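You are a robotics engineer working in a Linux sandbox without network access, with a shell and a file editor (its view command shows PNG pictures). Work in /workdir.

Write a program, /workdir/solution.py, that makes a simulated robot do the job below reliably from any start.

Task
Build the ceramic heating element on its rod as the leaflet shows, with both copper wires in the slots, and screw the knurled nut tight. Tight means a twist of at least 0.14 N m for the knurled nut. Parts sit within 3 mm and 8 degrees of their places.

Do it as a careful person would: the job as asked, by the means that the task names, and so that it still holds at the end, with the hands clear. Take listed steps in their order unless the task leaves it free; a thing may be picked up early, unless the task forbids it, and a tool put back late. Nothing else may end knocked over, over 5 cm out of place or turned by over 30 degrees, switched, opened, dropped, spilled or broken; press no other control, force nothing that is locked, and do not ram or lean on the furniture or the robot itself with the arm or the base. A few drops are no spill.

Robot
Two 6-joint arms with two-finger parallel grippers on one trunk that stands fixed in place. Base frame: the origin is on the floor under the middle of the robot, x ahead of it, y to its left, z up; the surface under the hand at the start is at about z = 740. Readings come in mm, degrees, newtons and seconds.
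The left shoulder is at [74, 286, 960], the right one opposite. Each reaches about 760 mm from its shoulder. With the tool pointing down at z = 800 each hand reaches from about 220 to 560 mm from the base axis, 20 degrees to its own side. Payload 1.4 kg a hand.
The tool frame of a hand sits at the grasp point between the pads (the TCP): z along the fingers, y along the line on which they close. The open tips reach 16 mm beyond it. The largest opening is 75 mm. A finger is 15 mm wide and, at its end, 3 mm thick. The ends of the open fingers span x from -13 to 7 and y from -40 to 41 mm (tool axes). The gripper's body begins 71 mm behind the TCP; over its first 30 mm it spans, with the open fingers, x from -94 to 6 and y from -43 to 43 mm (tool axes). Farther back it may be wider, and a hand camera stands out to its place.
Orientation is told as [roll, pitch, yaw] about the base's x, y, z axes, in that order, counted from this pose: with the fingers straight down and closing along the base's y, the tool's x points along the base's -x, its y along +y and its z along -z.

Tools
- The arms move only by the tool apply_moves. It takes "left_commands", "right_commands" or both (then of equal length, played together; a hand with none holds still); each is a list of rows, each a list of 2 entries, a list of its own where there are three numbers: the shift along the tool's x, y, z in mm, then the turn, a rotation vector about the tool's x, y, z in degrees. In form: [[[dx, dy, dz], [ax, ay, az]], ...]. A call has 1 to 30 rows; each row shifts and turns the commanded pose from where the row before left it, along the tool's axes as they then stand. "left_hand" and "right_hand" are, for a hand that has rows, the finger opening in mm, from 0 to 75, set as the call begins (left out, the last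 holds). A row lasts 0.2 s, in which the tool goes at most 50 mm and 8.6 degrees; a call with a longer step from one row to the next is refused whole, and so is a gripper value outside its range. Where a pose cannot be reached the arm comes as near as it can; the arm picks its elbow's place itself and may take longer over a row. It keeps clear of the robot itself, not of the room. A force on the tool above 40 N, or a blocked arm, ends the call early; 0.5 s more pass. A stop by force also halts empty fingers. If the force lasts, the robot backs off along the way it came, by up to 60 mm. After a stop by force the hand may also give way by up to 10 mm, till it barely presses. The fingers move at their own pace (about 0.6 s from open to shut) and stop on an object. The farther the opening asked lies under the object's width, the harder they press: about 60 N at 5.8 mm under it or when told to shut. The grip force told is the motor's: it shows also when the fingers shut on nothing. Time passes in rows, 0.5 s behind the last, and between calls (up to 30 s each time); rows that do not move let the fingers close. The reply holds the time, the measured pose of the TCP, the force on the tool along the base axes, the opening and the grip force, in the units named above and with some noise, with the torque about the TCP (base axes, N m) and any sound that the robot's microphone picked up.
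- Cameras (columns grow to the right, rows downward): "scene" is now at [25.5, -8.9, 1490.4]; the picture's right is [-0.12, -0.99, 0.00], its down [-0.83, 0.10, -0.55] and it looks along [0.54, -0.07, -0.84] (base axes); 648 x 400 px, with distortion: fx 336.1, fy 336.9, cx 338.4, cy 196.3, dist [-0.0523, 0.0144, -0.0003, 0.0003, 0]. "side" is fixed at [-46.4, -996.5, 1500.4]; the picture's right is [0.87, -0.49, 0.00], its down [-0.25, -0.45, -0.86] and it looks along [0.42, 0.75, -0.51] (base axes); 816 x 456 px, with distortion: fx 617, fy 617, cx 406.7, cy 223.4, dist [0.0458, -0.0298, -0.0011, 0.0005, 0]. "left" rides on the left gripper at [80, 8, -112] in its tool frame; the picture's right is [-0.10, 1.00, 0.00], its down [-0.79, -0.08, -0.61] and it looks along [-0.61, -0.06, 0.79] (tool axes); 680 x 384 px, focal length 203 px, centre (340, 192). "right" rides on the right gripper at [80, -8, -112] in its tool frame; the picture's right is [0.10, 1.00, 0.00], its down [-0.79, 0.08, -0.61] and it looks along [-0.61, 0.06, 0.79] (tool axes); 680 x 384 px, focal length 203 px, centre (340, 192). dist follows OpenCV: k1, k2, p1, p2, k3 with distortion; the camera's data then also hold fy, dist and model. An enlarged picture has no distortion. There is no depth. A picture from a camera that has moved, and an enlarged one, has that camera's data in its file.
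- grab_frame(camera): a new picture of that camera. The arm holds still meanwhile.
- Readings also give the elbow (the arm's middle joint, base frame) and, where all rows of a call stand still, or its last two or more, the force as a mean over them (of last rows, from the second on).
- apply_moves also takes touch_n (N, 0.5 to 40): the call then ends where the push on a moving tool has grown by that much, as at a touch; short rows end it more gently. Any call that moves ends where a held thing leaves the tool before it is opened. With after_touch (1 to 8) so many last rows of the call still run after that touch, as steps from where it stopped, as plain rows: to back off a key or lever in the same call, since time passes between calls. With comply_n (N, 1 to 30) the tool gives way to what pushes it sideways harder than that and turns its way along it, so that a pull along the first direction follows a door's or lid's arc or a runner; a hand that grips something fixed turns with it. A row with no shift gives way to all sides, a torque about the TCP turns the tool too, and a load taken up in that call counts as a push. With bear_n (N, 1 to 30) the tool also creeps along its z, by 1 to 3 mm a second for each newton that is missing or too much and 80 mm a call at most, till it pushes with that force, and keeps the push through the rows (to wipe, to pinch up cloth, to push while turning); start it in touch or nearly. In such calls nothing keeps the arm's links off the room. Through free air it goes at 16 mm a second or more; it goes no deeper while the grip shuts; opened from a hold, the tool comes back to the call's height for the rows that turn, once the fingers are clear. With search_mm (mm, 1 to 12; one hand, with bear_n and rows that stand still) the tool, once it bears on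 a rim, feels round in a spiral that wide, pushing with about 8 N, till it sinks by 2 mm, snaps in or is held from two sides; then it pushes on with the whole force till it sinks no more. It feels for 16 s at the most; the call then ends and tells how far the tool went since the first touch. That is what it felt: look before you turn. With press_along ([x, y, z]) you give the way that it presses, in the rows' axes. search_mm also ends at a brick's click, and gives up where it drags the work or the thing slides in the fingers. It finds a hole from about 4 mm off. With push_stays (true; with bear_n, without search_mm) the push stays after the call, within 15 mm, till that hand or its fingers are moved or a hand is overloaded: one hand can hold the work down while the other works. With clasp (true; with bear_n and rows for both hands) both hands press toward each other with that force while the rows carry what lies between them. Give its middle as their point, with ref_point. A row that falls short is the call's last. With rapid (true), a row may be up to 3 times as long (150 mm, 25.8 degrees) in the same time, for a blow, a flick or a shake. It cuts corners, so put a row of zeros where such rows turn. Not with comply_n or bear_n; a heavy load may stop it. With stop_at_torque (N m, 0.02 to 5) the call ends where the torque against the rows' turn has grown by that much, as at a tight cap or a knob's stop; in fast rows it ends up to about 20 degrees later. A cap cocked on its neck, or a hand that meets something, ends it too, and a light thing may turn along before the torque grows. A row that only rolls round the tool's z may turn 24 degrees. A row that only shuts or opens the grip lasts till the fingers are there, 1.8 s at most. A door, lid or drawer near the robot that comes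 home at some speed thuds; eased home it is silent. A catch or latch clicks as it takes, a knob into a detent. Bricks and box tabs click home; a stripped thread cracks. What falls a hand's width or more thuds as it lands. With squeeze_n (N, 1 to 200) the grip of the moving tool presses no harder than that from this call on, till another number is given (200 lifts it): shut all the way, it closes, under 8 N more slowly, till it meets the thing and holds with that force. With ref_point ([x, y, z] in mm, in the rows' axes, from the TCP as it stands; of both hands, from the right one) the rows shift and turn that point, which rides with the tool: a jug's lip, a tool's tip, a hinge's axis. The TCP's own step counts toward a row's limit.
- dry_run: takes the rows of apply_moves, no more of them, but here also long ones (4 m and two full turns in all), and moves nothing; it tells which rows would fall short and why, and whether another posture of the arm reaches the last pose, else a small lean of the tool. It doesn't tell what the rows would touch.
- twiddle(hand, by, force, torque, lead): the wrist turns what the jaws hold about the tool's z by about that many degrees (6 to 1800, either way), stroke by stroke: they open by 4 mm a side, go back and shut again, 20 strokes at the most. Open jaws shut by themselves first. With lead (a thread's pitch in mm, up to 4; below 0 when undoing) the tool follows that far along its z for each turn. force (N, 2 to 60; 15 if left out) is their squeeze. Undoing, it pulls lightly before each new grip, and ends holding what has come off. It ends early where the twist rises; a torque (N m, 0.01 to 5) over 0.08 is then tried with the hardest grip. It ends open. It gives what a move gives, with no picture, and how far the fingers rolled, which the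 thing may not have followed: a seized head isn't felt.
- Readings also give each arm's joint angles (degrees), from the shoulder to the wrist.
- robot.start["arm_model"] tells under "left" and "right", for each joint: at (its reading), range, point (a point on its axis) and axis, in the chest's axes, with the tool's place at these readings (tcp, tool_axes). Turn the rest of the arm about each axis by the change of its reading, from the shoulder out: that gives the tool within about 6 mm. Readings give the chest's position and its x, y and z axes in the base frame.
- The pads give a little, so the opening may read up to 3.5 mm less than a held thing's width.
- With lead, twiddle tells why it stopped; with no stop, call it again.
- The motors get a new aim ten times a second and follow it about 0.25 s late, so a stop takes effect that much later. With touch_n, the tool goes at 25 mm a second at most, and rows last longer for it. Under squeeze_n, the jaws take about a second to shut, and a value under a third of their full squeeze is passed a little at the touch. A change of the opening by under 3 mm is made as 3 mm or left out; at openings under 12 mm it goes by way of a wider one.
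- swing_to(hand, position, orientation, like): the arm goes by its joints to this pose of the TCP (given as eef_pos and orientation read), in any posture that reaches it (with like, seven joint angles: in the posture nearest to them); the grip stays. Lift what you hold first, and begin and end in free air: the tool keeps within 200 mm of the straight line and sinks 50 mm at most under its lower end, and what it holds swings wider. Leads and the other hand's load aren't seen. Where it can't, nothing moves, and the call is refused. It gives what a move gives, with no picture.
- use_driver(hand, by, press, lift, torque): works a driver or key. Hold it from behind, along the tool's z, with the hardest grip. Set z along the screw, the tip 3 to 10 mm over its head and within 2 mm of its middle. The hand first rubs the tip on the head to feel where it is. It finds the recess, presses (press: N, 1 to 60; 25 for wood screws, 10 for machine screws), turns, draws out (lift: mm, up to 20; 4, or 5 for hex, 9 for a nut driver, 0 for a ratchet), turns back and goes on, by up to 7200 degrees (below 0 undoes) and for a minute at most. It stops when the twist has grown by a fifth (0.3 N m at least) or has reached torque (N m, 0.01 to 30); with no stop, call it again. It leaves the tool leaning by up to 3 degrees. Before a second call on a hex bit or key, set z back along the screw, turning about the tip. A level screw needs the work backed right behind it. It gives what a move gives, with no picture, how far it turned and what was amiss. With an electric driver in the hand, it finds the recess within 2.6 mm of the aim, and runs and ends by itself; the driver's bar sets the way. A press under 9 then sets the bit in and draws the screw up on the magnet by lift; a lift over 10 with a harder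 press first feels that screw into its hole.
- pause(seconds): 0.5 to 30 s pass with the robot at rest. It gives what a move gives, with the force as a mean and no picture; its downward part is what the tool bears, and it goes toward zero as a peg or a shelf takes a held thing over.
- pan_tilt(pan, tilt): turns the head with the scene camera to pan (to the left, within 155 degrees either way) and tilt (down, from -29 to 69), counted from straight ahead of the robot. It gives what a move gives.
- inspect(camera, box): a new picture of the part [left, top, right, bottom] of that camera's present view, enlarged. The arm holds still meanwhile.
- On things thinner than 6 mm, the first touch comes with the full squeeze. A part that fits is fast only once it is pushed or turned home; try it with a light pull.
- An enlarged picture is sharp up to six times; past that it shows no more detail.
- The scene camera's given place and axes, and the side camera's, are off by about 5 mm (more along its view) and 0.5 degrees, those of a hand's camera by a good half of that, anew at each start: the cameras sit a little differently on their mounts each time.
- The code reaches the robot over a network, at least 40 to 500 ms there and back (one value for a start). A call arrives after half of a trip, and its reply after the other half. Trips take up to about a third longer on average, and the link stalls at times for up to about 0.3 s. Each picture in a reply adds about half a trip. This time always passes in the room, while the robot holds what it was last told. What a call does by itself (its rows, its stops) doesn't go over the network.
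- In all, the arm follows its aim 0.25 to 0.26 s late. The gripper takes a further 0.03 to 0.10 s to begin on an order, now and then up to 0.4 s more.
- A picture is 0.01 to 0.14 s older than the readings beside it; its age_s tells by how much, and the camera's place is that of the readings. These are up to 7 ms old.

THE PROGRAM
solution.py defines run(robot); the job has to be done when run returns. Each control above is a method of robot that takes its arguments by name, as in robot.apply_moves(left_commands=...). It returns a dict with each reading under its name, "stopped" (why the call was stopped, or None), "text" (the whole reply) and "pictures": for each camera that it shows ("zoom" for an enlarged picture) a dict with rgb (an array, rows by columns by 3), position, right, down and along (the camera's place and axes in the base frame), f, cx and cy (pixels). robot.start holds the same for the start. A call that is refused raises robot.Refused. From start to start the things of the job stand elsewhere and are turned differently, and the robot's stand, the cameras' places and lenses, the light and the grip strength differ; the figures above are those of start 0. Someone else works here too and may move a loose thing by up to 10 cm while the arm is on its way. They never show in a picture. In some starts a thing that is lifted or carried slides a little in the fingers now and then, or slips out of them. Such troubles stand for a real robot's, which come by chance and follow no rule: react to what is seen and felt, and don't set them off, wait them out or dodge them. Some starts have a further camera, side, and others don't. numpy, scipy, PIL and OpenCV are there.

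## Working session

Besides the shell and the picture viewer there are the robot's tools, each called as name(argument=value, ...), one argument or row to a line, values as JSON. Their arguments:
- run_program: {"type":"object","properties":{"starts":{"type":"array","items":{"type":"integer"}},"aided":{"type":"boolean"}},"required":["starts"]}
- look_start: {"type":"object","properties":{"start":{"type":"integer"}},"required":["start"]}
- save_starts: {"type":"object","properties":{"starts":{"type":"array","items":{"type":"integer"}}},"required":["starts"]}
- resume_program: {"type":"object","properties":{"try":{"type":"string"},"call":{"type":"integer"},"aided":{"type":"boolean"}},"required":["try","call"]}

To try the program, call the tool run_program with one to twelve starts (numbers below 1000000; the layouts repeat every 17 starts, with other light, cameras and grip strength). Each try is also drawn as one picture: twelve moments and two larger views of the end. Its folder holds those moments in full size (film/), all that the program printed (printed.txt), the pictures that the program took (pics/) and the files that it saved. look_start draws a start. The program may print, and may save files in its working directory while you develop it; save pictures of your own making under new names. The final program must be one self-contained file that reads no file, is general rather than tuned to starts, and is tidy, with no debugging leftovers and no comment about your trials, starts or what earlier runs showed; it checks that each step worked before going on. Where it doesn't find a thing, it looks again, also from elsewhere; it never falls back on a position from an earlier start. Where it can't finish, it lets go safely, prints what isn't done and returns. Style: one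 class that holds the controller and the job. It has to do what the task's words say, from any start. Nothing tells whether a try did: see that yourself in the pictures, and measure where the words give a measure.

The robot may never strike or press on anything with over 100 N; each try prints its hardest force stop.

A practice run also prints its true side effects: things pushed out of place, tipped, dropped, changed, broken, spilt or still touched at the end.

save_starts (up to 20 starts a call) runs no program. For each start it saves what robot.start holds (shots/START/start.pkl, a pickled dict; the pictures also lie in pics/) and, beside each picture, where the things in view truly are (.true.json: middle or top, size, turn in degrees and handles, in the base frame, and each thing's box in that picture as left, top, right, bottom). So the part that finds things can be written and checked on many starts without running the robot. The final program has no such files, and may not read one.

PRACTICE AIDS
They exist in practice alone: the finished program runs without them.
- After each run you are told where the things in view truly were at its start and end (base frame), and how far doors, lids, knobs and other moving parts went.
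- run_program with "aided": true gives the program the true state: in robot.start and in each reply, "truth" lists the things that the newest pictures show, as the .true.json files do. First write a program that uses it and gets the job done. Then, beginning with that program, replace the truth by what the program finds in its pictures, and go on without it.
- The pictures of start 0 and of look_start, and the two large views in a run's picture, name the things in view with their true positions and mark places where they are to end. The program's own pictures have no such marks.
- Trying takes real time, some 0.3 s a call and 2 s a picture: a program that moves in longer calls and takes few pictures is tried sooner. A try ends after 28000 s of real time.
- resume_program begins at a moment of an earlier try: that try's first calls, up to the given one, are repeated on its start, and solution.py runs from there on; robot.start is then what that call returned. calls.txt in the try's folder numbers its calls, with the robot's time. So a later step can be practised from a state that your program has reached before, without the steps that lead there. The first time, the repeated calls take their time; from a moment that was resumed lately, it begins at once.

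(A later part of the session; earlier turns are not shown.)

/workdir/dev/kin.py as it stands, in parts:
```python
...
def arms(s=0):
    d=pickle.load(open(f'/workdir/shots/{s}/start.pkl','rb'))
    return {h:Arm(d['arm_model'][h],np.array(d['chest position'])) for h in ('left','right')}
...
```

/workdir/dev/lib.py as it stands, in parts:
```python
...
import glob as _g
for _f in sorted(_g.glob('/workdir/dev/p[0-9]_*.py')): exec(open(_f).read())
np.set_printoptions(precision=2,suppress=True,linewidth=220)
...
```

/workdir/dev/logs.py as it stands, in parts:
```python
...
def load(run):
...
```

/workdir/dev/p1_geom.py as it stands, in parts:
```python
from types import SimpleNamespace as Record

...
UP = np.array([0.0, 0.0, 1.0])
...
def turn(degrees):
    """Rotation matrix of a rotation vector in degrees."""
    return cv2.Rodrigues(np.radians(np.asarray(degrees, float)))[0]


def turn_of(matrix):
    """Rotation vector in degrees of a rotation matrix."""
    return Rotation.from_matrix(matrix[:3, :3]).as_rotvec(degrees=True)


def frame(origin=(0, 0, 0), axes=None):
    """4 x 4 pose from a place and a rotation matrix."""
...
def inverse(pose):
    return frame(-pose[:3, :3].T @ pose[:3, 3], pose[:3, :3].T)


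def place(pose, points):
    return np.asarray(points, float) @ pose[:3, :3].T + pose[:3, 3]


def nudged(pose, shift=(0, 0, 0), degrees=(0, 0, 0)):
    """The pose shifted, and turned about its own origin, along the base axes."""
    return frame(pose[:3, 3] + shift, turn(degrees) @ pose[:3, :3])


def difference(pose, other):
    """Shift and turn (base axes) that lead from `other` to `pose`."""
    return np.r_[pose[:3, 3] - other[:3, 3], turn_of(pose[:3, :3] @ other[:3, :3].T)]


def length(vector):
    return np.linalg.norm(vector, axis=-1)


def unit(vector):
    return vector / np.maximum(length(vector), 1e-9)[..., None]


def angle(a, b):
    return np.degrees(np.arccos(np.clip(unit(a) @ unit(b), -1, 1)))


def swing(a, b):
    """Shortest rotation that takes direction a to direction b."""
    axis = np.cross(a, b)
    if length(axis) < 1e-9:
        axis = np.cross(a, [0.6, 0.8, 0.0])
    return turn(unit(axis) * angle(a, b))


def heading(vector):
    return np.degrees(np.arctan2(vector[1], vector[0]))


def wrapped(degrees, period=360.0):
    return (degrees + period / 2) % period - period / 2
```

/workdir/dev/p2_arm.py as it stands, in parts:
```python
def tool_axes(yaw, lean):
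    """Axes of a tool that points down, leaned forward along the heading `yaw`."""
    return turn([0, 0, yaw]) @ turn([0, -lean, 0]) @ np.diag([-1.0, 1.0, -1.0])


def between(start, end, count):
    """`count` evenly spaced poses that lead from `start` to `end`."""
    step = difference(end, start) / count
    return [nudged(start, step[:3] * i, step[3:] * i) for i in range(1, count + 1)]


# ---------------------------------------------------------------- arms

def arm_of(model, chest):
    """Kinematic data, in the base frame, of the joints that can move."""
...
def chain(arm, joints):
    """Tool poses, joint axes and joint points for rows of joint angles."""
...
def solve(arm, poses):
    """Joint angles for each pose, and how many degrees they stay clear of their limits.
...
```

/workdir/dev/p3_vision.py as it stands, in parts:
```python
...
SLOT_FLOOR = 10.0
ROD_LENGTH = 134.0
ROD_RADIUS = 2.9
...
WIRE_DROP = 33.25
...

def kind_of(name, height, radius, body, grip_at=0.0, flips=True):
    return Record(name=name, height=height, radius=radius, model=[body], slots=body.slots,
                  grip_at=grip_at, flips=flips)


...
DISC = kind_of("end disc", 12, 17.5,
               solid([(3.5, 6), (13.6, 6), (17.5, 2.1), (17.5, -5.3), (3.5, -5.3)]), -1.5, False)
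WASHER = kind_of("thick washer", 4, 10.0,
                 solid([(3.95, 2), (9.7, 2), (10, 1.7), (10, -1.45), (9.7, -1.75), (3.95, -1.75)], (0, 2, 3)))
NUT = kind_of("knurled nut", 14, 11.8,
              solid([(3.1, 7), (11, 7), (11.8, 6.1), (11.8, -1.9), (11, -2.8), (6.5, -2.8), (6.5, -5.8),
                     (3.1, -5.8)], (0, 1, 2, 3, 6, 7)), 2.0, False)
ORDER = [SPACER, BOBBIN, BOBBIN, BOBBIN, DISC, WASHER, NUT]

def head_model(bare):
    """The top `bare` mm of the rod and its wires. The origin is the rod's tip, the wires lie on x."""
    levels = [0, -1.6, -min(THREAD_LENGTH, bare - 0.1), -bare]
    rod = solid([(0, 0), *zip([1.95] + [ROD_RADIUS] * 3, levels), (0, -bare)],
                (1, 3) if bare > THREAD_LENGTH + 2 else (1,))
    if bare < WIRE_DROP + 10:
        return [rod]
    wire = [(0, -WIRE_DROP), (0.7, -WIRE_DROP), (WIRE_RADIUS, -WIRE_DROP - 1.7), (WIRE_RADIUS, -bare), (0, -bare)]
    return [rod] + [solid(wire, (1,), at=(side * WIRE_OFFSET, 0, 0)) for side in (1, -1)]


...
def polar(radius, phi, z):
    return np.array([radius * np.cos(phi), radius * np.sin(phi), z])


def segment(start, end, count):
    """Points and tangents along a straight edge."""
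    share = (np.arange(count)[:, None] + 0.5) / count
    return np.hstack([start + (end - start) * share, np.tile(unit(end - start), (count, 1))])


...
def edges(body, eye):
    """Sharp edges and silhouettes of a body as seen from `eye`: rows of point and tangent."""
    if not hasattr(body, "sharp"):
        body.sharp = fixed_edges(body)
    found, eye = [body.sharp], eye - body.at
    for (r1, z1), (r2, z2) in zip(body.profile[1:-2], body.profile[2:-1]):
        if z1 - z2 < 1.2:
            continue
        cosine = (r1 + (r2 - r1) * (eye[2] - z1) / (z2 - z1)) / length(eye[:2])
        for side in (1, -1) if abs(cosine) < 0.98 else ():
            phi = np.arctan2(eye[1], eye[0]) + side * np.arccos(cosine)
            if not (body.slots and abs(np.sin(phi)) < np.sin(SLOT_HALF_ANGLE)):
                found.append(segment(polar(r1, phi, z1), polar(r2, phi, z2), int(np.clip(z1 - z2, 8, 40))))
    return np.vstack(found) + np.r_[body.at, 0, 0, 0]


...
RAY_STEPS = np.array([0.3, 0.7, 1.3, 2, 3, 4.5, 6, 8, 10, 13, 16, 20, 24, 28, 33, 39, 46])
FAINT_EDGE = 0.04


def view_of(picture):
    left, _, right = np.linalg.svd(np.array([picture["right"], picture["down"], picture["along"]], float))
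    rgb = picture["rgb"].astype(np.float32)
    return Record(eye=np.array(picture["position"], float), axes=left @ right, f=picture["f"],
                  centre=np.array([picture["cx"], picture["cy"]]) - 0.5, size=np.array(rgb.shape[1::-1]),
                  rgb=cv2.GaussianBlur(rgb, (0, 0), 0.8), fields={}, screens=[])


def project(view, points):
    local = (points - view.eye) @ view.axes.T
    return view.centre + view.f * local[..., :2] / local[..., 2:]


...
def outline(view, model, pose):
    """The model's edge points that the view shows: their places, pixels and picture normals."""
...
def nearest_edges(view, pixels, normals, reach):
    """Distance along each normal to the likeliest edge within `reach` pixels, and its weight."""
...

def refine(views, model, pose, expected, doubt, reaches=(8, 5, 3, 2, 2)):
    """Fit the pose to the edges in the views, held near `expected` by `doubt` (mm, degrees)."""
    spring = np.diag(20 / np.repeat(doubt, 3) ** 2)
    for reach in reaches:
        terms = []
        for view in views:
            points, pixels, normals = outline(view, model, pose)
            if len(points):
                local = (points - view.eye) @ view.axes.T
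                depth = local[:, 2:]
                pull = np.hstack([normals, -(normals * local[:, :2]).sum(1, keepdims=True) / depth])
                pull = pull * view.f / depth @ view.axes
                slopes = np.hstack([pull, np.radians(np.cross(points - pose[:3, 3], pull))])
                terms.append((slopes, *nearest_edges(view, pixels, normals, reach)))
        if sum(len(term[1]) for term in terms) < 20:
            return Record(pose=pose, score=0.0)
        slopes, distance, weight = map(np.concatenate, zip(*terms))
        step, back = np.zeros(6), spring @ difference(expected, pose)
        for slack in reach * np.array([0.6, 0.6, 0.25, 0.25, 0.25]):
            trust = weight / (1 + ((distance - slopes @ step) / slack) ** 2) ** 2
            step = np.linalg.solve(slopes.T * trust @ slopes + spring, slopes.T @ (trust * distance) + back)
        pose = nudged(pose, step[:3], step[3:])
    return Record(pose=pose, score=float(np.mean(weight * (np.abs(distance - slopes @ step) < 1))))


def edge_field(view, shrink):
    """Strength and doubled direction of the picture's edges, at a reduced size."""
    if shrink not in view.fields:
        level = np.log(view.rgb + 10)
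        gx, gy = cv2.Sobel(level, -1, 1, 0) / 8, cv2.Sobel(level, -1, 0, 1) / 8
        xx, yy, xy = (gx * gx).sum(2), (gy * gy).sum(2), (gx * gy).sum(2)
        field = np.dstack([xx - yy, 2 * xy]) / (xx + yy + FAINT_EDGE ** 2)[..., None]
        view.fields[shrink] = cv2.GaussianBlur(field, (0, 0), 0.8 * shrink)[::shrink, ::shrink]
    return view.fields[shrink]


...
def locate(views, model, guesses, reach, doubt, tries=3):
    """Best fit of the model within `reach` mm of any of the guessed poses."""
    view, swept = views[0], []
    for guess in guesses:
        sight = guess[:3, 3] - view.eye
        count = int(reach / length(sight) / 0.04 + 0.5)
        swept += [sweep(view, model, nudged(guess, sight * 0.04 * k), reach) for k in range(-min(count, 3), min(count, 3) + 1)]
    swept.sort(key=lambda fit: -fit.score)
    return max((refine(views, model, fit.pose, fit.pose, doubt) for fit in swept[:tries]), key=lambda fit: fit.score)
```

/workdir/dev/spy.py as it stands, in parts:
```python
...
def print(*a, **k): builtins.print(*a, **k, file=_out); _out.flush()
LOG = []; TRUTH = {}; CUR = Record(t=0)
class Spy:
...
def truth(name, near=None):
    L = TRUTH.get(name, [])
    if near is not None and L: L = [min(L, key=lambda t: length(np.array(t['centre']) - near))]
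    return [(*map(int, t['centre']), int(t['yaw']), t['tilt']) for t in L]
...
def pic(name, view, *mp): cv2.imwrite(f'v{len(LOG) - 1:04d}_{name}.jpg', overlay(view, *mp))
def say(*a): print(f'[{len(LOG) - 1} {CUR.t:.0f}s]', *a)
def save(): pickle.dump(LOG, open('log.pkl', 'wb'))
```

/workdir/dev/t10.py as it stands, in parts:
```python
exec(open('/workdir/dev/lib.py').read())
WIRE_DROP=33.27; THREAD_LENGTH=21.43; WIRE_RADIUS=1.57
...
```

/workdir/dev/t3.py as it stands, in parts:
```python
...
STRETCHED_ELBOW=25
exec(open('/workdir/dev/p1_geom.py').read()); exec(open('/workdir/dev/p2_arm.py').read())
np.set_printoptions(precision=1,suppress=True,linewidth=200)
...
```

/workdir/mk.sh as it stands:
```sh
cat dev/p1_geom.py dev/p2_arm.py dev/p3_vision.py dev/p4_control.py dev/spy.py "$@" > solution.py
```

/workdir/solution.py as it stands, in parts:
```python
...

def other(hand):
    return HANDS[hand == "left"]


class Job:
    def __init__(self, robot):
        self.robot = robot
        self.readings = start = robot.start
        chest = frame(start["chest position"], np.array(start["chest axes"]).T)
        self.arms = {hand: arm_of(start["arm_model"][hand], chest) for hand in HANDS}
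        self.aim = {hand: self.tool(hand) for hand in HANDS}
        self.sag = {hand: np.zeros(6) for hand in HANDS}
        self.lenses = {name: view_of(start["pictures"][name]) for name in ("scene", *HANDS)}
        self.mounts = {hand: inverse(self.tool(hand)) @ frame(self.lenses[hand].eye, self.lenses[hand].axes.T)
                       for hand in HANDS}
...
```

View /tmp/a.png

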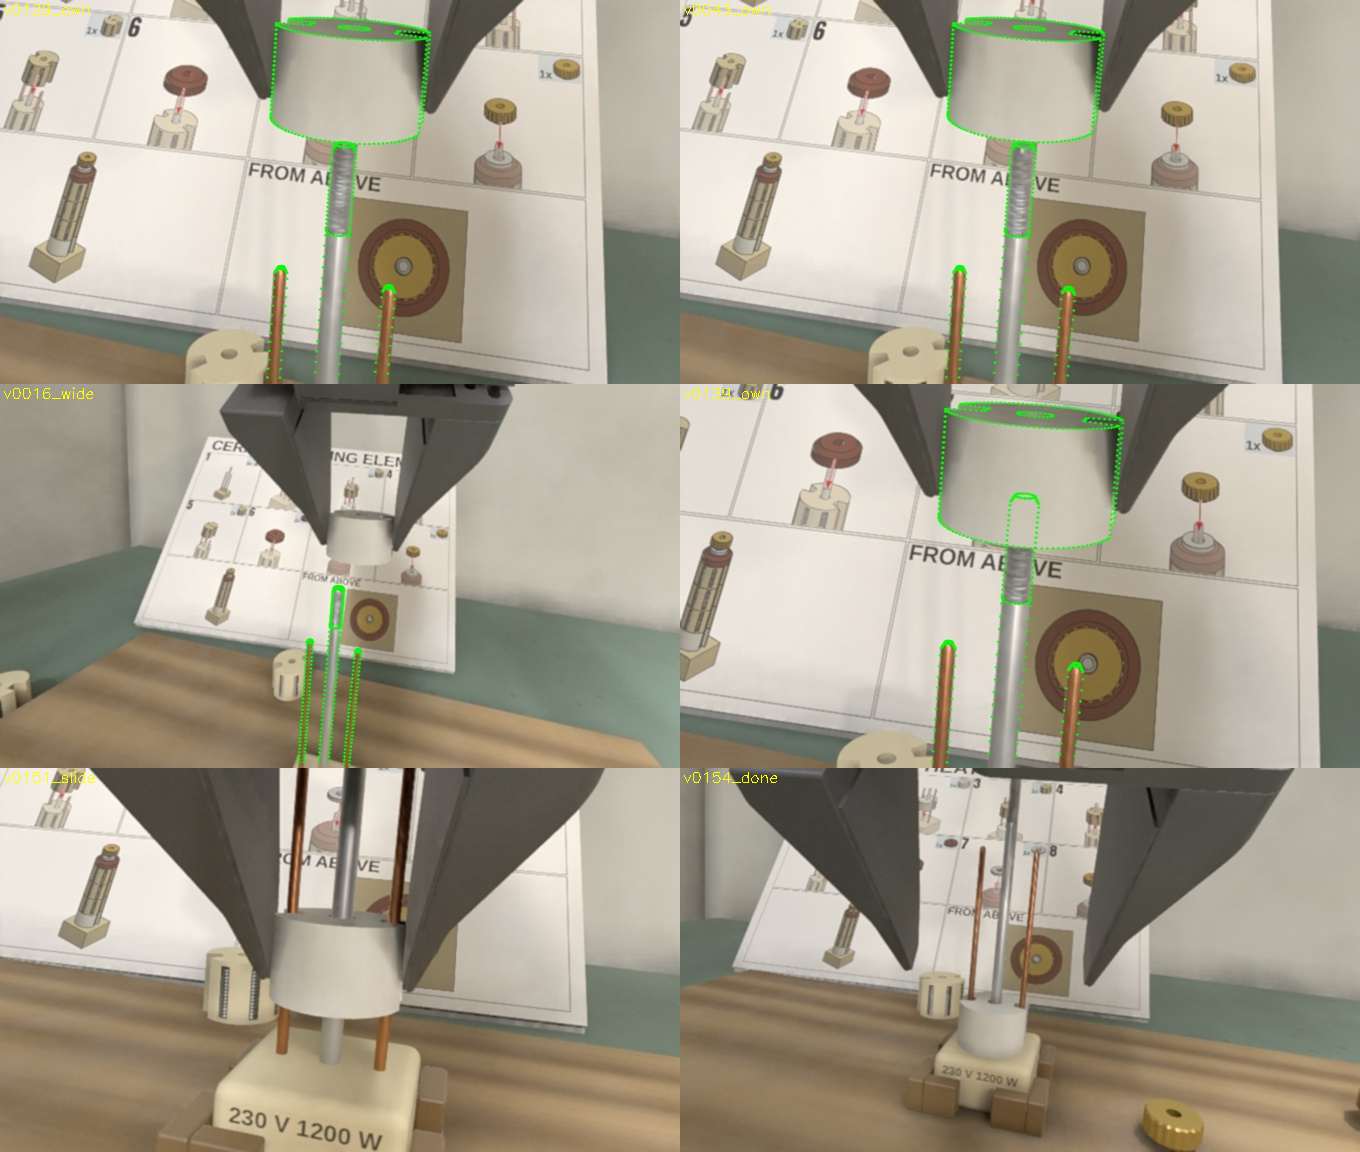

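```bash
cd /workdir && python3 - <<'E'
s=open('dev/p3_vision.py').read()
s=s.replace("ROD_LENGTH = 134.0","ROD_LENGTH = 136.0")
old=s[s.index("def refine("):s.index("def edge_field(")]
new='''def refine(views, model, pose, doubt, reaches=(8, 5, 3, 2, 2, 2)):
    """Fit the pose to the edges in the views. `doubt` (mm, degrees) is how far it may be off."""
    spring, expected = np.diag(10 / np.repeat(doubt, 3) ** 2), pose
    for reach in reaches:
        terms = []
        for view in views:
            points, pixels, normals = outline(view, model, pose)
            if len(points):
                local = (points - view.eye) @ view.axes.T
                depth = local[:, 2:]
                pull = np.hstack([normals, -(normals * local[:, :2]).sum(1, keepdims=True) / depth])
                pull = pull * view.f / depth @ view.axes
                slopes = np.hstack([pull, np.radians(np.cross(points - pose[:3, 3], pull))])
                terms.append((slopes, *nearest_edges(view, pixels, normals, reach)))
        if sum(len(term[1]) for term in terms) < 20:
            return Record(pose=pose, score=0.0)
        slopes, distance, weight = map(np.concatenate, zip(*terms))
        step, back = np.zeros(6), spring @ difference(expected, pose)
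        for slack in reach * np.array([0.8, 0.8, 0.5, 0.5, 0.5, 0.5]):
            trust = weight / (1 + ((distance - slopes @ step) / slack) ** 2) ** 2
            step = np.linalg.solve(slopes.T * trust @ slopes + spring, slopes.T @ (trust * distance) + back)
        pose = nudged(pose, step[:3], step[3:])
    return Record(pose=pose, score=float(np.mean(weight * np.exp(-(distance - slopes @ step) ** 2))))


'''
s=s.replace(old,new).replace("refine(views, model, fit.pose, fit.pose, doubt)","refine(views, model, fit.pose, doubt)")
s=s.replace('''def kind_of(name, height, radius, body, grip_at=0.0, flips=True):
    return Record(name=name, height=height, radius=radius, model=[body], slots=body.slots,
                  grip_at=grip_at, flips=flips)''','''def kind_of(name, height, radius, body, flips=True):
    """A kind of part. One that `flips` may go on the rod with either face up."""
    return Record(name=name, height=height, radius=radius, model=[body], slots=body.slots, flips=flips)''')
s=s.replace("(3.5, -5.3)]), -1.5, False)","(3.5, -5.3)]), False)").replace("(0, 1, 2, 3, 6, 7)), 2.0, False)","(0, 1, 2, 3, 6, 7)), False)")
s=s.replace("segment(polar(r1, phi, z1), polar(r2, phi, z2), int(np.clip(z1 - z2, 8, 40)))","segment(polar(r1, phi, z1), polar(r2, phi, z2), int(np.clip(z1 - z2, 8, 70)))")
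open('dev/p3_vision.py','w').write(s)
E
cat > dev/p4_control.py <<'E'


# ---------------------------------------------------------------- the robot and the kit, in mm and degrees

HANDS = ("left", "right")
SIDE = {"left": 1, "right": -1}
STRETCHED_ELBOW = 25.0
TREMBLE = np.array([0.9, 2.0, -1.8, 1.8, 1.3, 1.0])
SHOULDER_PLAY = 1.1
HEAD_HEIGHT = 162.0
BOARD = np.array([270.0, 130.0, 12.0])

# Balls that fill one finger and the gripper's body: x, y (of a finger: beyond its pad), z, radius.
FINGER = np.array([(6, 1.5, 15, 1.4), (-4, 1.5, 15, 1.4), (4, 3, 3, 3), (-14, 3, 3, 3), (2, 6, -12, 5),
                   (-26, 6, -12, 5), (-1, 10, -30, 9), (-40, 10, -30, 9), (-5, 14, -55, 13), (-80, 14, -55, 13)])
BODY = np.array([(x, y, -86, 17) for x in (-80, -44, -8) for y in (-29, 0, 29)]
                + [(-44, 0, -125, 34), (-44, 0, -175, 36), (-44, 0, -225, 45),
                   (10, 0, -122, 6), (35, 0, -122, 6), (60, 0, -122, 6), (85, 0, -119, 20)])
GRIP_POINTS = [(3, 0, 10), (4, 0, 12), (5, 0, 14)]
GRIP_FORCE = 22.0


class Job:
    """Drives the robot and builds the heating element."""

    def __init__(self, robot):
        self.robot = robot
        self.readings = start = robot.start
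        chest = frame(start["chest position"], np.array(start["chest axes"]).T)
        self.arms = {hand: arm_of(start["arm_model"][hand], chest) for hand in HANDS}
        self.aim = {hand: self.tool(hand) for hand in HANDS}
        self.sag = {hand: np.zeros(6) for hand in HANDS}
        self.lenses = {name: view_of(start["pictures"][name]) for name in ("scene", *HANDS)}
        self.mounts = {hand: inverse(self.tool(hand)) @ frame(self.lenses[hand].eye, self.lenses[hand].axes.T)
                       for hand in HANDS}
        self.head = None
        self.loose = []
        self.posts = []
        self.stacked = 0
        self.load = None

    # ------------------------------------------------------------ readings and motion

    def call(self, control, **arguments):
        reply = getattr(self.robot, control)(**arguments)
        if "left_eef_pos" in reply:
            self.readings = reply
        return reply

    def tool(self, hand):
        """The tool's pose as it is read."""
        axes = Rotation.from_euler("xyz", self.readings[hand + "_orientation"], degrees=True).as_matrix()
        return frame(self.readings[hand + "_eef_pos"], axes @ tool_axes(0, 0))

    def gap(self, hand):
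        return self.readings[hand + "_finger_gap"]

    def follow(self, hand, poses, opening=None, **options):
        """Lead the commanded pose through `poses`, one a row. False if the arm was stopped."""
        if opening is not None:
            options[hand + "_hand"] = float(opening)
        for first in range(0, len(poses), 30):
            rows = []
            for pose in poses[first:first + 30]:
                step = inverse(self.aim[hand]) @ pose
                rows.append([step[:3, 3].tolist(), turn_of(step).tolist()])
                self.aim[hand] = pose
            if self.call("apply_moves", **{hand + "_commands": rows}, **options)["stopped"]:
                self.aim[hand] = self.tool(hand)
                return False
        return True

    def move(self, hand, *poses, pace=35.0, **options):
        """Go along straight lines through `poses`, at `pace` mm a row."""
        return self.follow(hand, route([self.aim[hand], *poses], pace), **options)

    def ease(self, hand, pose, rows=14):
        """Go a short way while the joints tremble less and less, which undoes their friction."""
        arm = self.arms[hand]
        start, end = solve(arm, [self.aim[hand], pose])[0]
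        count = np.arange(rows + 1)[:, None]
        middle = end + (start - end) * np.maximum(0, 1 - (count + 1) / 3)
        self.follow(hand, chain(arm, middle + TREMBLE * (1 - count / rows) * (-1) ** count)[0])

    def approach(self, hand, pose, gain=0.7):
        """One eased step that brings the read pose to `pose`, allowing for the arm's sag."""
        sag = self.sag[hand]
        target = nudged(pose, -sag[:3], -sag[3:])
        way = difference(target, self.aim[hand])
        if length(way[:3]) > 20 or length(way[3:]) > 5:
            self.move(hand, target, pace=12)
        self.ease(hand, target)
        error = difference(self.tool(hand), pose)
        sag[:] = np.clip(sag + gain * error, -SAG_LIMIT, SAG_LIMIT)
        return error

    def settle(self, hand, pose, level, height):
        """Bring the read pose to within about `level` mm sideways and `height` mm in height of `pose`."""
        for attempt in range(7):
            error = self.approach(hand, pose, 0.6)
            slack = 1 + 0.15 * attempt
            if length(error[:2]) < level * slack and abs(error[2]) < height * slack:
                return True
        return False

    def dip(self, hand, depth, play=SHOULDER_PLAY):
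        """Lower the tool by the shoulder alone: the other joints' friction then keeps it from swerving."""
        arm = self.arms[hand]
        joints = np.tile(solve(arm, self.aim[hand])[0], (6, 1))
        radius = length((self.aim[hand][:3, 3] - chain(arm, joints[0])[2][0, 1])[:2])
        joints[:, 1] += np.linspace(0.7 * play, play + np.degrees(depth / radius), len(joints))
        self.follow(hand, chain(arm, joints)[0])

    def fingers(self, hand, opening, **options):
        self.follow(hand, [self.aim[hand]], opening, **options)

    def look(self, camera, middle, span):
        """An enlarged picture that shows `span` mm from top to bottom round the point `middle`."""
        lens = self.lenses[camera]
        if camera in HANDS:
            pose = self.tool(camera) @ self.mounts[camera]
            lens.eye, lens.axes = pose[:3, 3], pose[:3, :3].T
        depth = (middle - lens.eye) @ lens.axes[2]
        stretch = length(middle - lens.eye) / depth
        half = lens.size / 2 * np.clip(span * stretch * lens.f / depth / lens.size[1], 1 / 6, 1)
        centre = np.clip(project(lens, middle), half, lens.size - half)
        reply = self.call("inspect", camera=camera, box=np.r_[centre - half, centre + half].tolist())
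        return view_of(reply["pictures"]["zoom"])

    # ------------------------------------------------------------ keeping clear of things

    def bare_rod(self):
        """How much of the rod stands free above the parts that are on it."""
        return ROD_LENGTH - sum(kind.height for kind in ORDER[:self.stacked])

    def distances(self, points, ignore=None):
        """Rough distance of each point from the table and from what stands on it."""
        local = place(inverse(self.head), points)
        height = local[..., 2] + HEAD_HEIGHT
        over_board = np.max([np.abs(local[..., 0]) - BOARD[0], np.abs(local[..., 1]) - BOARD[1], height], 0)
        found = [height + BOARD[2], over_board]
        tip = self.head[:3, 3]
        columns = [(tip, 4, 0), (tip, 18, -min(WIRE_DROP, self.bare_rod())), (tip, 44, -ROD_LENGTH)]
        columns += [(post, 12, 0) for post in self.posts]
        for part in self.loose:
            if part is not ignore:
                wide, high = extent(part.kind, part.pose)
                columns.append((part.pose[:3, 3], wide, high))
        for middle, radius, top in columns:
            found.append(np.maximum(length(points[..., :2] - middle[:2]) - radius, points[..., 2] - middle[2] - top))
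        return np.min(found, 0)

    def clearance(self, poses, opening, ignore=None):
        """For each tool pose the room round the fingers' ends, and round the rest of the gripper."""
        poses = np.reshape(poses, (-1, 4, 4))
        fingers = [(FINGER + [0, opening / 2, 0, 0]) * [1, side, 1, 1] for side in (1, -1)]
        balls = np.vstack([*fingers, BODY])
        points = balls[:, :3] @ poses[:, :3, :3].transpose(0, 2, 1) + poses[:, None, :3, 3]
        room = self.distances(points, ignore) - balls[:, 3]
        return room[:, balls[:, 2] > 0].min(1), room[:, balls[:, 2] <= 0].min(1)

    def rest_pose(self, hand):
        """A pose beside the robot that leaves the table in the scene camera's sight."""
        return frame(self.arms[hand].points[0] + [170, 170 * SIDE[hand], 80], tool_axes(20 * SIDE[hand], 15))

    def raised(self, hand, pose, height):
        """The pose lifted to `height`, and drawn in toward the arm as far as its reach demands."""
        inward = unit((self.arms[hand].points[0] - pose[:3, 3]) * [1, 1, 0])
        lift = max(0.0, height - pose[2, 3]) * UP
        options = [nudged(pose, lift + inward * back) for back in range(0, 200, 10)]
        return options[np.argmax(solve(self.arms[hand], options)[1] > 3)]

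    def travel(self, hand, goal, opening=None):
        """Go from one free pose to another, over what lies between them."""
        start, arm, tip = self.aim[hand], self.arms[hand], self.head[2, 3]
        ways = [[self.raised(hand, start, height), self.raised(hand, goal, height)] for height in (tip - 70, tip + 65)]
        outward = heading(self.head[:3, 3] - arm.points[0])
        near = frame(arm.points[0] * [1, 1, 0] + polar(340, np.radians(outward / 2), tip + 70), tool_axes(outward / 2, 35))
        ways.append([ways[1][0], near, ways[1][1]])
        for way in ways:
            poses = route(way, 15)
            if solve(arm, poses)[1].min() > 0 and np.min(self.clearance(poses, 75)) > 35:
                break
        return self.move(hand, *way, goal, opening=opening)

    def park(self, hand):
        if length(difference(self.aim[hand], self.rest_pose(hand))[:3]) > 1:
            if self.head is None:
                self.move(hand, self.rest_pose(hand))
            else:
                self.travel(hand, self.rest_pose(hand))
E
cat >> dev/p2_arm.py <<'E'
E
python3 - <<'E'
s=open('/workdir/dev/p2_arm.py').read()
old=s[s.index("def between("):s.index("# ---------------------------------------------------------------- arms")]
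new='''def route(corners, pace):
    """Poses along straight lines through `corners`, at most `pace` mm and 8 degrees apart."""
    poses = []
    for start, end in zip(corners, corners[1:]):
        way = difference(end, start)
        count = int(max(length(way[:3]) / pace, length(way[3:]) / 8)) + 1
        poses += [nudged(start, way[:3] * i / count, way[3:] * i / count) for i in range(1, count + 1)]
    return poses


'''
s=s.replace(old,new); open('/workdir/dev/p2_arm.py','w').write(s)
s=open('/workdir/dev/p4_control.py').read()
s=s.replace("SHOULDER_PLAY = 1.1\n","SHOULDER_PLAY = 1.1\nSAG_LIMIT = np.array([8.0, 8.0, 14.0, 2.5, 2.5, 2.5])\n"); open('/workdir/dev/p4_control.py','w').write(s)
s=open('/workdir/dev/p3_vision.py').read()
s=s.replace('''def head_model(bare):''','''def extent(kind, pose):
    """How far a part in this pose reaches sideways, and up or down, from its middle."""
    cosine = min(1.0, abs(pose[2, 2]))
    sine, half = np.sqrt(1 - cosine ** 2), kind.height / 2
    return np.hypot(kind.radius, half * sine), half * cosine + kind.radius * sine


def head_model(bare):''')
open('/workdir/dev/p3_vision.py','w').write(s)
E
cat > dev/p6_stack.py <<'E'

    # ------------------------------------------------------------ choosing a grasp

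    def seat(self, kind, gap):
        """Pose of a part whose underside is `gap` mm above the rod's tip, in the head's frame."""
        return frame((0, 0, gap + kind.height / 2))

    def threading_options(self, hand, kind, grips):
        """For each pose of the part in the tool: its best turn on the rod, and the cost of that."""
        arm, grips = self.arms[hand], np.reshape(grips, (-1, 4, 4))
        outward = heading(self.head[:3, 3] - arm.points[0])
        holds = np.linalg.inv(grips)
        yaws = np.degrees(np.arctan2(holds[:, 1, 2], holds[:, 0, 2])) + heading(self.head[:3, 0])
        turns = 180 * np.round((outward - yaws) / 180) if kind.slots else wrapped(outward - yaws)
        holds = np.array([frame(axes=turn([0, 0, degrees])) for degrees in turns]) @ holds
        room = np.min([solve(arm, self.head @ self.seat(kind, gap) @ holds)[1] for gap in (30, -self.bare_rod())], 0)
        lean = np.degrees(np.arccos(np.clip(-holds[:, 2, 2], -1, 1)))
        roll = np.degrees(np.arcsin(np.abs(holds[:, 2, 1])))
        cost = np.maximum(0, 25 - room) / 8 + np.abs(lean - 46) / 8 + roll / 8
        if kind.slots:
            slant = np.abs(wrapped(yaws - heading(self.head[:3, 1]), 180))
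            cost += np.interp(slant, [0, 20, 32, 50, 65, 90], [0.8, 0, 0, 2, 5, 20])
        fits = (room > 3) & (lean > 30) & (lean < 62) & (roll < 20) & (holds[:, 2, 0] < 0)
        return turns, np.where(fits, cost, np.inf)

    def grasps(self, hand, part):
        """Tool poses that pinch the part across its axis without touching anything, and their costs."""
        arm, kind, middle, axis = self.arms[hand], part.kind, part.pose[:3, 3], part.pose[:3, 2]
        outward = heading(middle - arm.points[0])
        poses, costs = [], []
        for yaw, lean in product(outward + np.arange(-90, 91, 6), (12, 24, 34, 42, 46, 50, 55)):
            level = tool_axes(yaw, lean)
            across = np.cross(axis, level[:, 2])
            if length(across) > 0.15:
                across = unit(across) * np.sign(across @ level[:, 1] + 1e-9)
                axes = np.c_[np.cross(across, level[:, 2]), across, level[:, 2]]
                poses += [frame(middle - axes @ point, axes) for point in GRIP_POINTS]
                costs += [0.0, 0.5, 2.5]
        poses, costs = np.array(poses), np.array(costs)
        tips, body = self.clearance(poses, 2 * kind.radius + 18, part)
        free = (tips > 1) & (body > 6)
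        poses, costs = poses[free], (costs + np.maximum(0, 16 - body) / 3 + np.maximum(0, 2 - tips))[free]
        if not len(poses):
            return poses, costs
        room = np.minimum(solve(arm, poses)[1], solve(arm, frame((0, 0, 45)) @ poses)[1])
        camera = place(inverse(self.head), (poses @ frame(BODY[-1, :3]))[:, :3, 3])
        abroad = np.maximum(0, np.abs(camera[:, 0]) - BOARD[0] - 20)
        costs = costs + np.maximum(0, 25 - room) / 8 + abroad / 15
        return poses[room > 4], costs[room > 4]

    def plan(self, part):
        """The best way to take the part; `direct` if it can go from there straight on to the rod."""
        options = []
        for hand in HANDS:
            poses, costs = self.grasps(hand, part)
            if len(poses):
                totals = costs + self.threading_options(hand, part.kind, np.linalg.inv(poses) @ part.pose)[1]
                best = np.argmin(totals)
                options.append(Record(hand=hand, hold=inverse(part.pose) @ poses[best], cost=totals[best]))
        return min(options, key=lambda option: option.cost, default=None)

    # ------------------------------------------------------------ picking

    def sight(self, hand, kind, expected, reach, span, doubt):
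        """Find a part near its expected pose with a hand camera."""
        view = self.look(hand, expected[:3, 3], span)
        fit = locate([view], kind.model, [expected], reach, doubt)
        fit.pose = keep_turn(kind, fit.pose, expected)
        return fit

    def pick(self, part, plan):
        """Take the part up. False if it is not where it was or does not come along."""
        hand, kind, pose = plan.hand, part.kind, part.pose
        self.park(other(hand))
        self.travel(hand, nudged(pose @ plan.hold, 45 * UP), 2 * kind.radius + 20)
        fit = self.sight(hand, kind, pose, 24, 85, (20, 5))
        if fit.score < SEEN:
            return False
        self.move(hand, nudged(fit.pose @ plan.hold, 36 * UP), nudged(fit.pose @ plan.hold, 16 * UP), pace=12)
        self.approach(hand, nudged(fit.pose @ plan.hold, 7 * UP))
        for _ in range(3):
            fit = self.sight(hand, kind, fit.pose, 6, 55, (5, 2))
            if fit.score < SEEN:
                return False
            error = difference(self.tool(hand), fit.pose @ plan.hold)
            if length(error[:2]) < 2 and abs(error[2]) < 2:
                break
            self.settle(hand, fit.pose @ plan.hold, 1.3, 1.4)
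        self.fingers(hand, 0, squeeze_n=GRIP_FORCE)
        self.load = Record(hand=hand, kind=kind, grip=inverse(self.tool(hand)) @ fit.pose)
        self.loose.remove(part)
        self.move(hand, nudged(self.aim[hand], 55 * UP), pace=12)
        return self.check_load()

    def check_load(self):
        """Measure how the part sits in the fingers. False if it is gone."""
        hand, kind = self.load.hand, self.load.kind
        if self.gap(hand) < 2 * kind.radius - 7:
            return False
        fit = self.sight(hand, kind, self.tool(hand) @ self.load.grip, 8, 58, (5, 4))
        self.load.grip = inverse(self.tool(hand)) @ fit.pose
        return fit.score > SEEN

    # ------------------------------------------------------------ threading

    def sight_rod(self, hand, expected, reach):
        """Pose of the head as the hand's camera has it, or None."""
        bare, tip = self.bare_rod(), expected[:3, 3]
        model, shown = head_model(bare), min(bare + 25, 120)
        views = [self.look(hand, tip - UP * shown / 2, shown + 2.5 * reach)]
        if bare > 60:
            views.append(self.look(hand, tip - UP * 22, 55 + 2 * reach))
        for view in views if self.load else ():
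            view.screens = [(partial(inside, self.load.kind.model[0]), self.tool(hand) @ self.load.grip)]
        doubt = 4 if reach > 10 else 1
        if bare < WIRE_DROP + 10:
            top = self.sight_top(views[0], expected, reach, doubt)
            return top and self.rod_above(views, model, top, expected)
        rolls = (-4, -2, 0, 2, 4) if reach > 10 else (0,)
        guesses = [nudged(expected, degrees=views[0].axes[2] * roll) for roll in rolls]
        fit = locate(views, model, guesses, reach, (20, doubt))
        guesses = [nudged(fit.pose, degrees=UP * yaw) for yaw in doubt * np.array([-1.5, -0.75, 0, 0.75, 1.5])]
        fit = max((locate(views, model, [guess], 2.5 * doubt, (10, 3), 1) for guess in guesses), key=score_of)
        if fit.score < SEEN:
            return None
        top = self.stacked and self.sight_top(views[0], fit.pose, 5, 1)
        self.note_rod(views, model, fit, top)
        return slid_onto(fit.pose, views[0].eye, top.pose[:3, 3], 0.5) if top else fit.pose

    def sight_top(self, view, head, reach, doubt):
        """Fit of the topmost wide part on the rod, with the place of the rod's tip above it, or None."""
        count = min(self.stacked, ORDER.index(WASHER))
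        kind = ORDER[count - 1]
        depth = ROD_LENGTH - sum(part.height for part in ORDER[:count]) + kind.height / 2
        expected = head @ frame((0, 0, -depth))
        guesses = [expected @ frame(axes=turn([0, 0, yaw])) for yaw in ((-7, 0, 7) if kind.slots else (0,))]
        fit = locate([view], kind.model, guesses, reach, (10, doubt + 2))
        fit.head = frame(place(fit.pose, [0, 0, depth]), swing(head[:3, 2], fit.pose[:3, 2]) @ head[:3, :3])
        self.note_top(view, kind, fit)
        return fit if fit.score > SEEN else None

    def rod_above(self, views, model, top, expected):
        fit = locate(views, model, [top.head], 2, (1.5, 0.7))
        self.note_rod(views, model, fit, top)
        return slid_onto(fit.pose, views[0].eye, top.pose[:3, 3], 1.0) if fit.score > 0.3 else top.head

    def note_rod(self, *a): pass
    def note_top(self, *a): pass

    def thread(self):
        """Bring the held part's hole over the rod's tip and on to it. Gives the head's pose, or None."""
        hand, kind = self.load.hand, self.load.kind
        spin = frame(axes=turn([0, 0, self.threading_options(hand, kind, self.load.grip)[0][0]]))

        def hover(head, gap):
            return head @ self.seat(kind, gap) @ spin @ inverse(self.load.grip)

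        self.travel(hand, hover(self.head, 30))
        head = self.check_load() and self.sight_rod(hand, self.head, 24)
        if head is None or head is False:
            return None
        self.move(hand, hover(head, 17), pace=8)
        for beyond in (0, 0, 2, -2, 4, -4, 0):
            self.settle(hand, hover(head, 9), 1.5, 3)
            if not self.check_load():
                return None
            seen = self.sight_rod(hand, head, 5)
            head = head if seen is None else seen
            ahead = unit(self.tool(hand)[:3, 2] * [1, 1, 0])
            self.settle(hand, nudged(hover(head, 6), ahead * (beyond + 0.5) + 0 * UP), 0.6, 2.5)
            self.dip(hand, self.load_gap(head) + 7)
            if self.load_gap(head) > -5:
                self.dip(hand, 5, 0)
            if not self.check_load():
                return None
            if self.load_gap(head) < -3.5:
                return head
            self.move(hand, hover(head, 20), pace=6)
        return None

    def load_gap(self, head):
        """Height of the held part's underside above the rod's tip."""
        pose = inverse(head) @ self.tool(self.load.hand) @ self.load.grip
        return place(pose, [0, 0, -self.load.kind.height / 2])[2]

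    def slide_home(self, head):
        """Lower the threaded part to just above its seat, let it go and draw the hand back."""
        hand, kind = self.load.hand, self.load.kind
        tool = self.tool(hand)
        corner = place(inverse(head) @ tool, [7, 0, 16])[2]
        underside = self.load_gap(head)
        lean = np.radians(angle(-tool[:3, 2], head[:3, 2]))
        way = min(min(underside, corner) + self.bare_rod() - 3, corner + 87 / np.cos(lean) - 12)
        floor = tool[2, 3] - way
        while self.tool(hand)[2, 3] > floor + 2:
            before = self.tool(hand)[2, 3]
            step = min(30, before - floor)
            self.move(hand, nudged(self.aim[hand], -step * UP), pace=6)
            if before - self.tool(hand)[2, 3] < step / 3:
                break
        self.fingers(hand, 2 * kind.radius + 25)
        self.load = None
        back = -unit(tool[:3, 2] * [1, 1, 0])
        self.move(hand, nudged(self.aim[hand], 45 * back + 20 * UP), pace=15)
E
python3 - <<'E'
s=open('/workdir/dev/p1_geom.py').read()
s=s.replace("from types import","from functools import partial\nfrom itertools import product\nfrom types import"); open('/workdir/dev/p1_geom.py','w').write(s)
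s=open('/workdir/dev/p3_vision.py').read()
s=s.replace("FAINT_EDGE = 0.04\n","FAINT_EDGE = 0.04\nSEEN = 0.42\n")
s+='''

def score_of(fit):
    return fit.score


def keep_turn(kind, pose, earlier):
    """A round part's turn about its axis cannot be seen: it keeps the one it had."""
    if kind.slots:
        return pose
    return frame(pose[:3, 3], swing(earlier[:3, 2], pose[:3, 2]) @ earlier[:3, :3])


def slid_onto(head, eye, point, share):
    """The head moved along the line of sight, by `share` of the way that puts `point` on its axis."""
    sight = unit(head[:3, 3] - eye)
    across = sight - head[:3, 2] * (sight @ head[:3, 2])
    return nudged(head, share * sight * ((point - head[:3, 3]) @ across) / (across @ across))
'''
open('/workdir/dev/p3_vision.py','w').write(s)
s=open('/workdir/dev/p4_control.py').read()
s=s.replace('''

class Job:''','''

def other(hand):
    return HANDS[hand == "left"]


class Job:''')
open('/workdir/dev/p4_control.py','w').write(s)
E
cat >> dev/spy.py <<'E'
class Dev(Job):
    def show(s,h,tag=''):
        r=s.readings; say(tag,h[0],s.tool(h)[:3,3],'err',difference(s.tool(h),s.aim[h]),'F',r[h+'_force'],'M',r[h+'_moment'],'gap',r[h+'_finger_gap'],r[h+'_finger_force'])
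    def look(s,*a):
        s.view=super().look(*a); return s.view
    def sight(s,hand,kind,expected,*a):
        f=super().sight(hand,kind,expected,*a); pic(kind.name[-4:].strip(),s.view,(kind.model,f.pose))
        say('sight',hand[0],kind.name,round(f.score,2),difference(f.pose,expected),'grip',(inverse(s.tool(hand))@f.pose)[:3,3],'gap',s.gap(hand),truth(kind.name,f.pose[:3,3])); return f
    def note_rod(s,views,model,fit,top):
        pic('rod',views[0],(model,fit.pose)); say('  rod fit',round(fit.score,2),difference(fit.pose,s.head),top and place(inverse(fit.pose),top.pose[:3,3]))
    def note_top(s,view,kind,fit):
        pic('top',view,(kind.model,fit.pose)); say('  top fit',round(fit.score,2),difference(fit.head,s.head))
    def sight_rod(s,hand,*a):
        h=super().sight_rod(hand,*a)
        if h is not None and s.load:
            P=s.tool(hand)@s.load.grip; T=truth(s.load.kind.name,P[:3,3]); TH=truth('element head')
            rel=s.head[:3,:3]@place(inverse(h),P[:3,3]); a=heading(s.tool(hand)[:3,2])
            if T and TH: say('ROD',hand[0],'az',round(a),'rel',rel,'err(fwd,left,up)',turn([0,0,-a])@(rel-(np.array(T[0][:3])-TH[0][:3]-[0,0,81])),TH[0])
        return h
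    def dip(s,hand,*a):
        T=s.load and truth(s.load.kind.name,s.tool(hand)[:3,3]); super().dip(hand,*a)
        if s.load: say('dip',T,'->',truth(s.load.kind.name,s.tool(hand)[:3,3]),truth('element head'))
    def settle(s,hand,*a):
        n=len(LOG); ok=super().settle(hand,*a); say('settle',len(LOG)-n,ok,difference(s.tool(hand),a[0])); return ok
    def plan(s,part):
        t=time.time(); p=super().plan(part)
        if p is None: say('no plan'); return p
        T=part.pose@p.hold; say('plan',part.kind.name,part.pose[:3,3],p.hand,'yaw',round(heading(T[:3,2])),'lean',round(angle(T[:3,2],-UP)),'cost',round(p.cost,1),inverse(p.hold)[:3,3],round(time.time()-t,1)); return p
    def truth_survey(s):
        K={k.name:k for k in ORDER}; t=TRUTH['element head'][0]; s.head=frame(np.array(t['centre'])+[0,0,81],turn([0,0,t['yaw']]))
        s.loose=[Record(kind=K[n],pose=frame(t['centre'],turn([0,0,t['yaw']]))) for n in K for t in TRUTH.get(n,[]) if length(np.array(t['centre'][:2])-s.head[:2,3])>10]
        if not s.posts: s.posts=[p.pose[:3,3] for p in s.loose if p.kind in (DISC,WASHER)]
E
cat > dev/e9.py <<'E'
def run(robot):
    s=Dev(Spy(robot))
    try:
        for h in HANDS: s.park(h)
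        s.call('pan_tilt',pan=0,tilt=55); s.call('grab_frame',camera='scene'); s.truth_survey()
        for K in ORDER:
            part=min((p for p in s.loose if p.kind is K),key=lambda p:length(p.pose[:3,3]-s.head[:3,3]))
            if not s.pick(part,s.plan(part)): say('PICK FAILED'); break
            if K is NUT: break
            head=s.thread()
            if head is None: say('THREAD FAILED'); break
            h=s.load.hand; s.slide_home(head); s.stacked+=1
            s.sight_rod(h,head,12); say('DONE',K.name,truth(K.name,s.head[:3,3]),truth('element head'))
    except Exception: print(traceback.format_exc())
    save()
E
echo 'cat dev/p[0-9]_*.py dev/spy.py "$@" > solution.py' > mk.sh; sh mk.sh dev/e9.py
python3 - <<'E'
s=open('/workdir/dev/lib.py').read()
s=s.replace("for _f in sorted(_g.glob('/workdir/dev/p[0-9]_*.py')): exec(open(_f).read())","exec(compile(''.join(open(_f).read() for _f in sorted(_g.glob('/workdir/dev/p[0-9]_*.py'))),'/workdir/solution.py','exec'))")
open('/workdir/dev/lib.py','w').write(s)
E
cat > dev/t11.py <<'E'
exec(open('/workdir/dev/lib.py').read())
import json,time
def layout(n):
    T={}
    for f in glob.glob(f'/workdir/shots/{n}/**/*.true.json',recursive=True):
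        for t in json.load(open(f))['things']: T[(t['name'],tuple(t['centre']))]=t
    s=Job(Record(start=pickle.load(open(f'/workdir/shots/{n}/start.pkl','rb'))))
    d=[t for t in T.values() if t['name']=='end disc'][0]
    s.head=frame([520,d['centre'][1]+210,914],turn([0,0,-90])); K={k.name:k for k in ORDER}
    s.loose=[Record(kind=K[t['name']],pose=frame(t['centre'],turn([0,0,t['yaw']])),tilt=t['tilt']) for t in T.values() if t['name'] in K]
    s.posts=[p.pose[:3,3] for p in s.loose if p.kind in (DISC,WASHER)]
    return s
if __name__=='__main__':
  for n in range(17):
    s=layout(n); out=[]; t=time.time()
    for K in ORDER:
        part=min((p for p in s.loose if p.kind is K),key=lambda p:length(p.pose[:3,3]-s.head[:3,3]))
        p=s.plan(part)
        if part.tilt: out.append('tilted')
        elif p is None: out.append('NONE')
        else:
            T=part.pose@p.hold; sp=s.threading_options(p.hand,K,inverse(p.hold))[0][0]; I=s.head@frame(axes=turn([0,0,sp]))@p.hold
            out.append(f"{p.hand[0]}{heading(T[:3,2]):4.0f}/{angle(T[:3,2],-UP):2.0f}>{heading(I[:3,2]):3.0f} c{p.cost:.1f}")
        s.loose.remove(part); s.stacked+=1
    print(f'{n:2d}',' | '.join(f'{o:18s}' for o in out),round(time.time()-t,1))
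E
python3 dev/t11.py
```

```text
Traceback (most recent call last):
  File "/workdir/dev/t11.py", line 24, in <module>
    s.loose.remove(part); s.stacked+=1
    ~~~~~~~~~~~~~~^^^^^^
ValueError: The truth value of an array with more than one element is ambiguous. Use a.any() or a.all()
```

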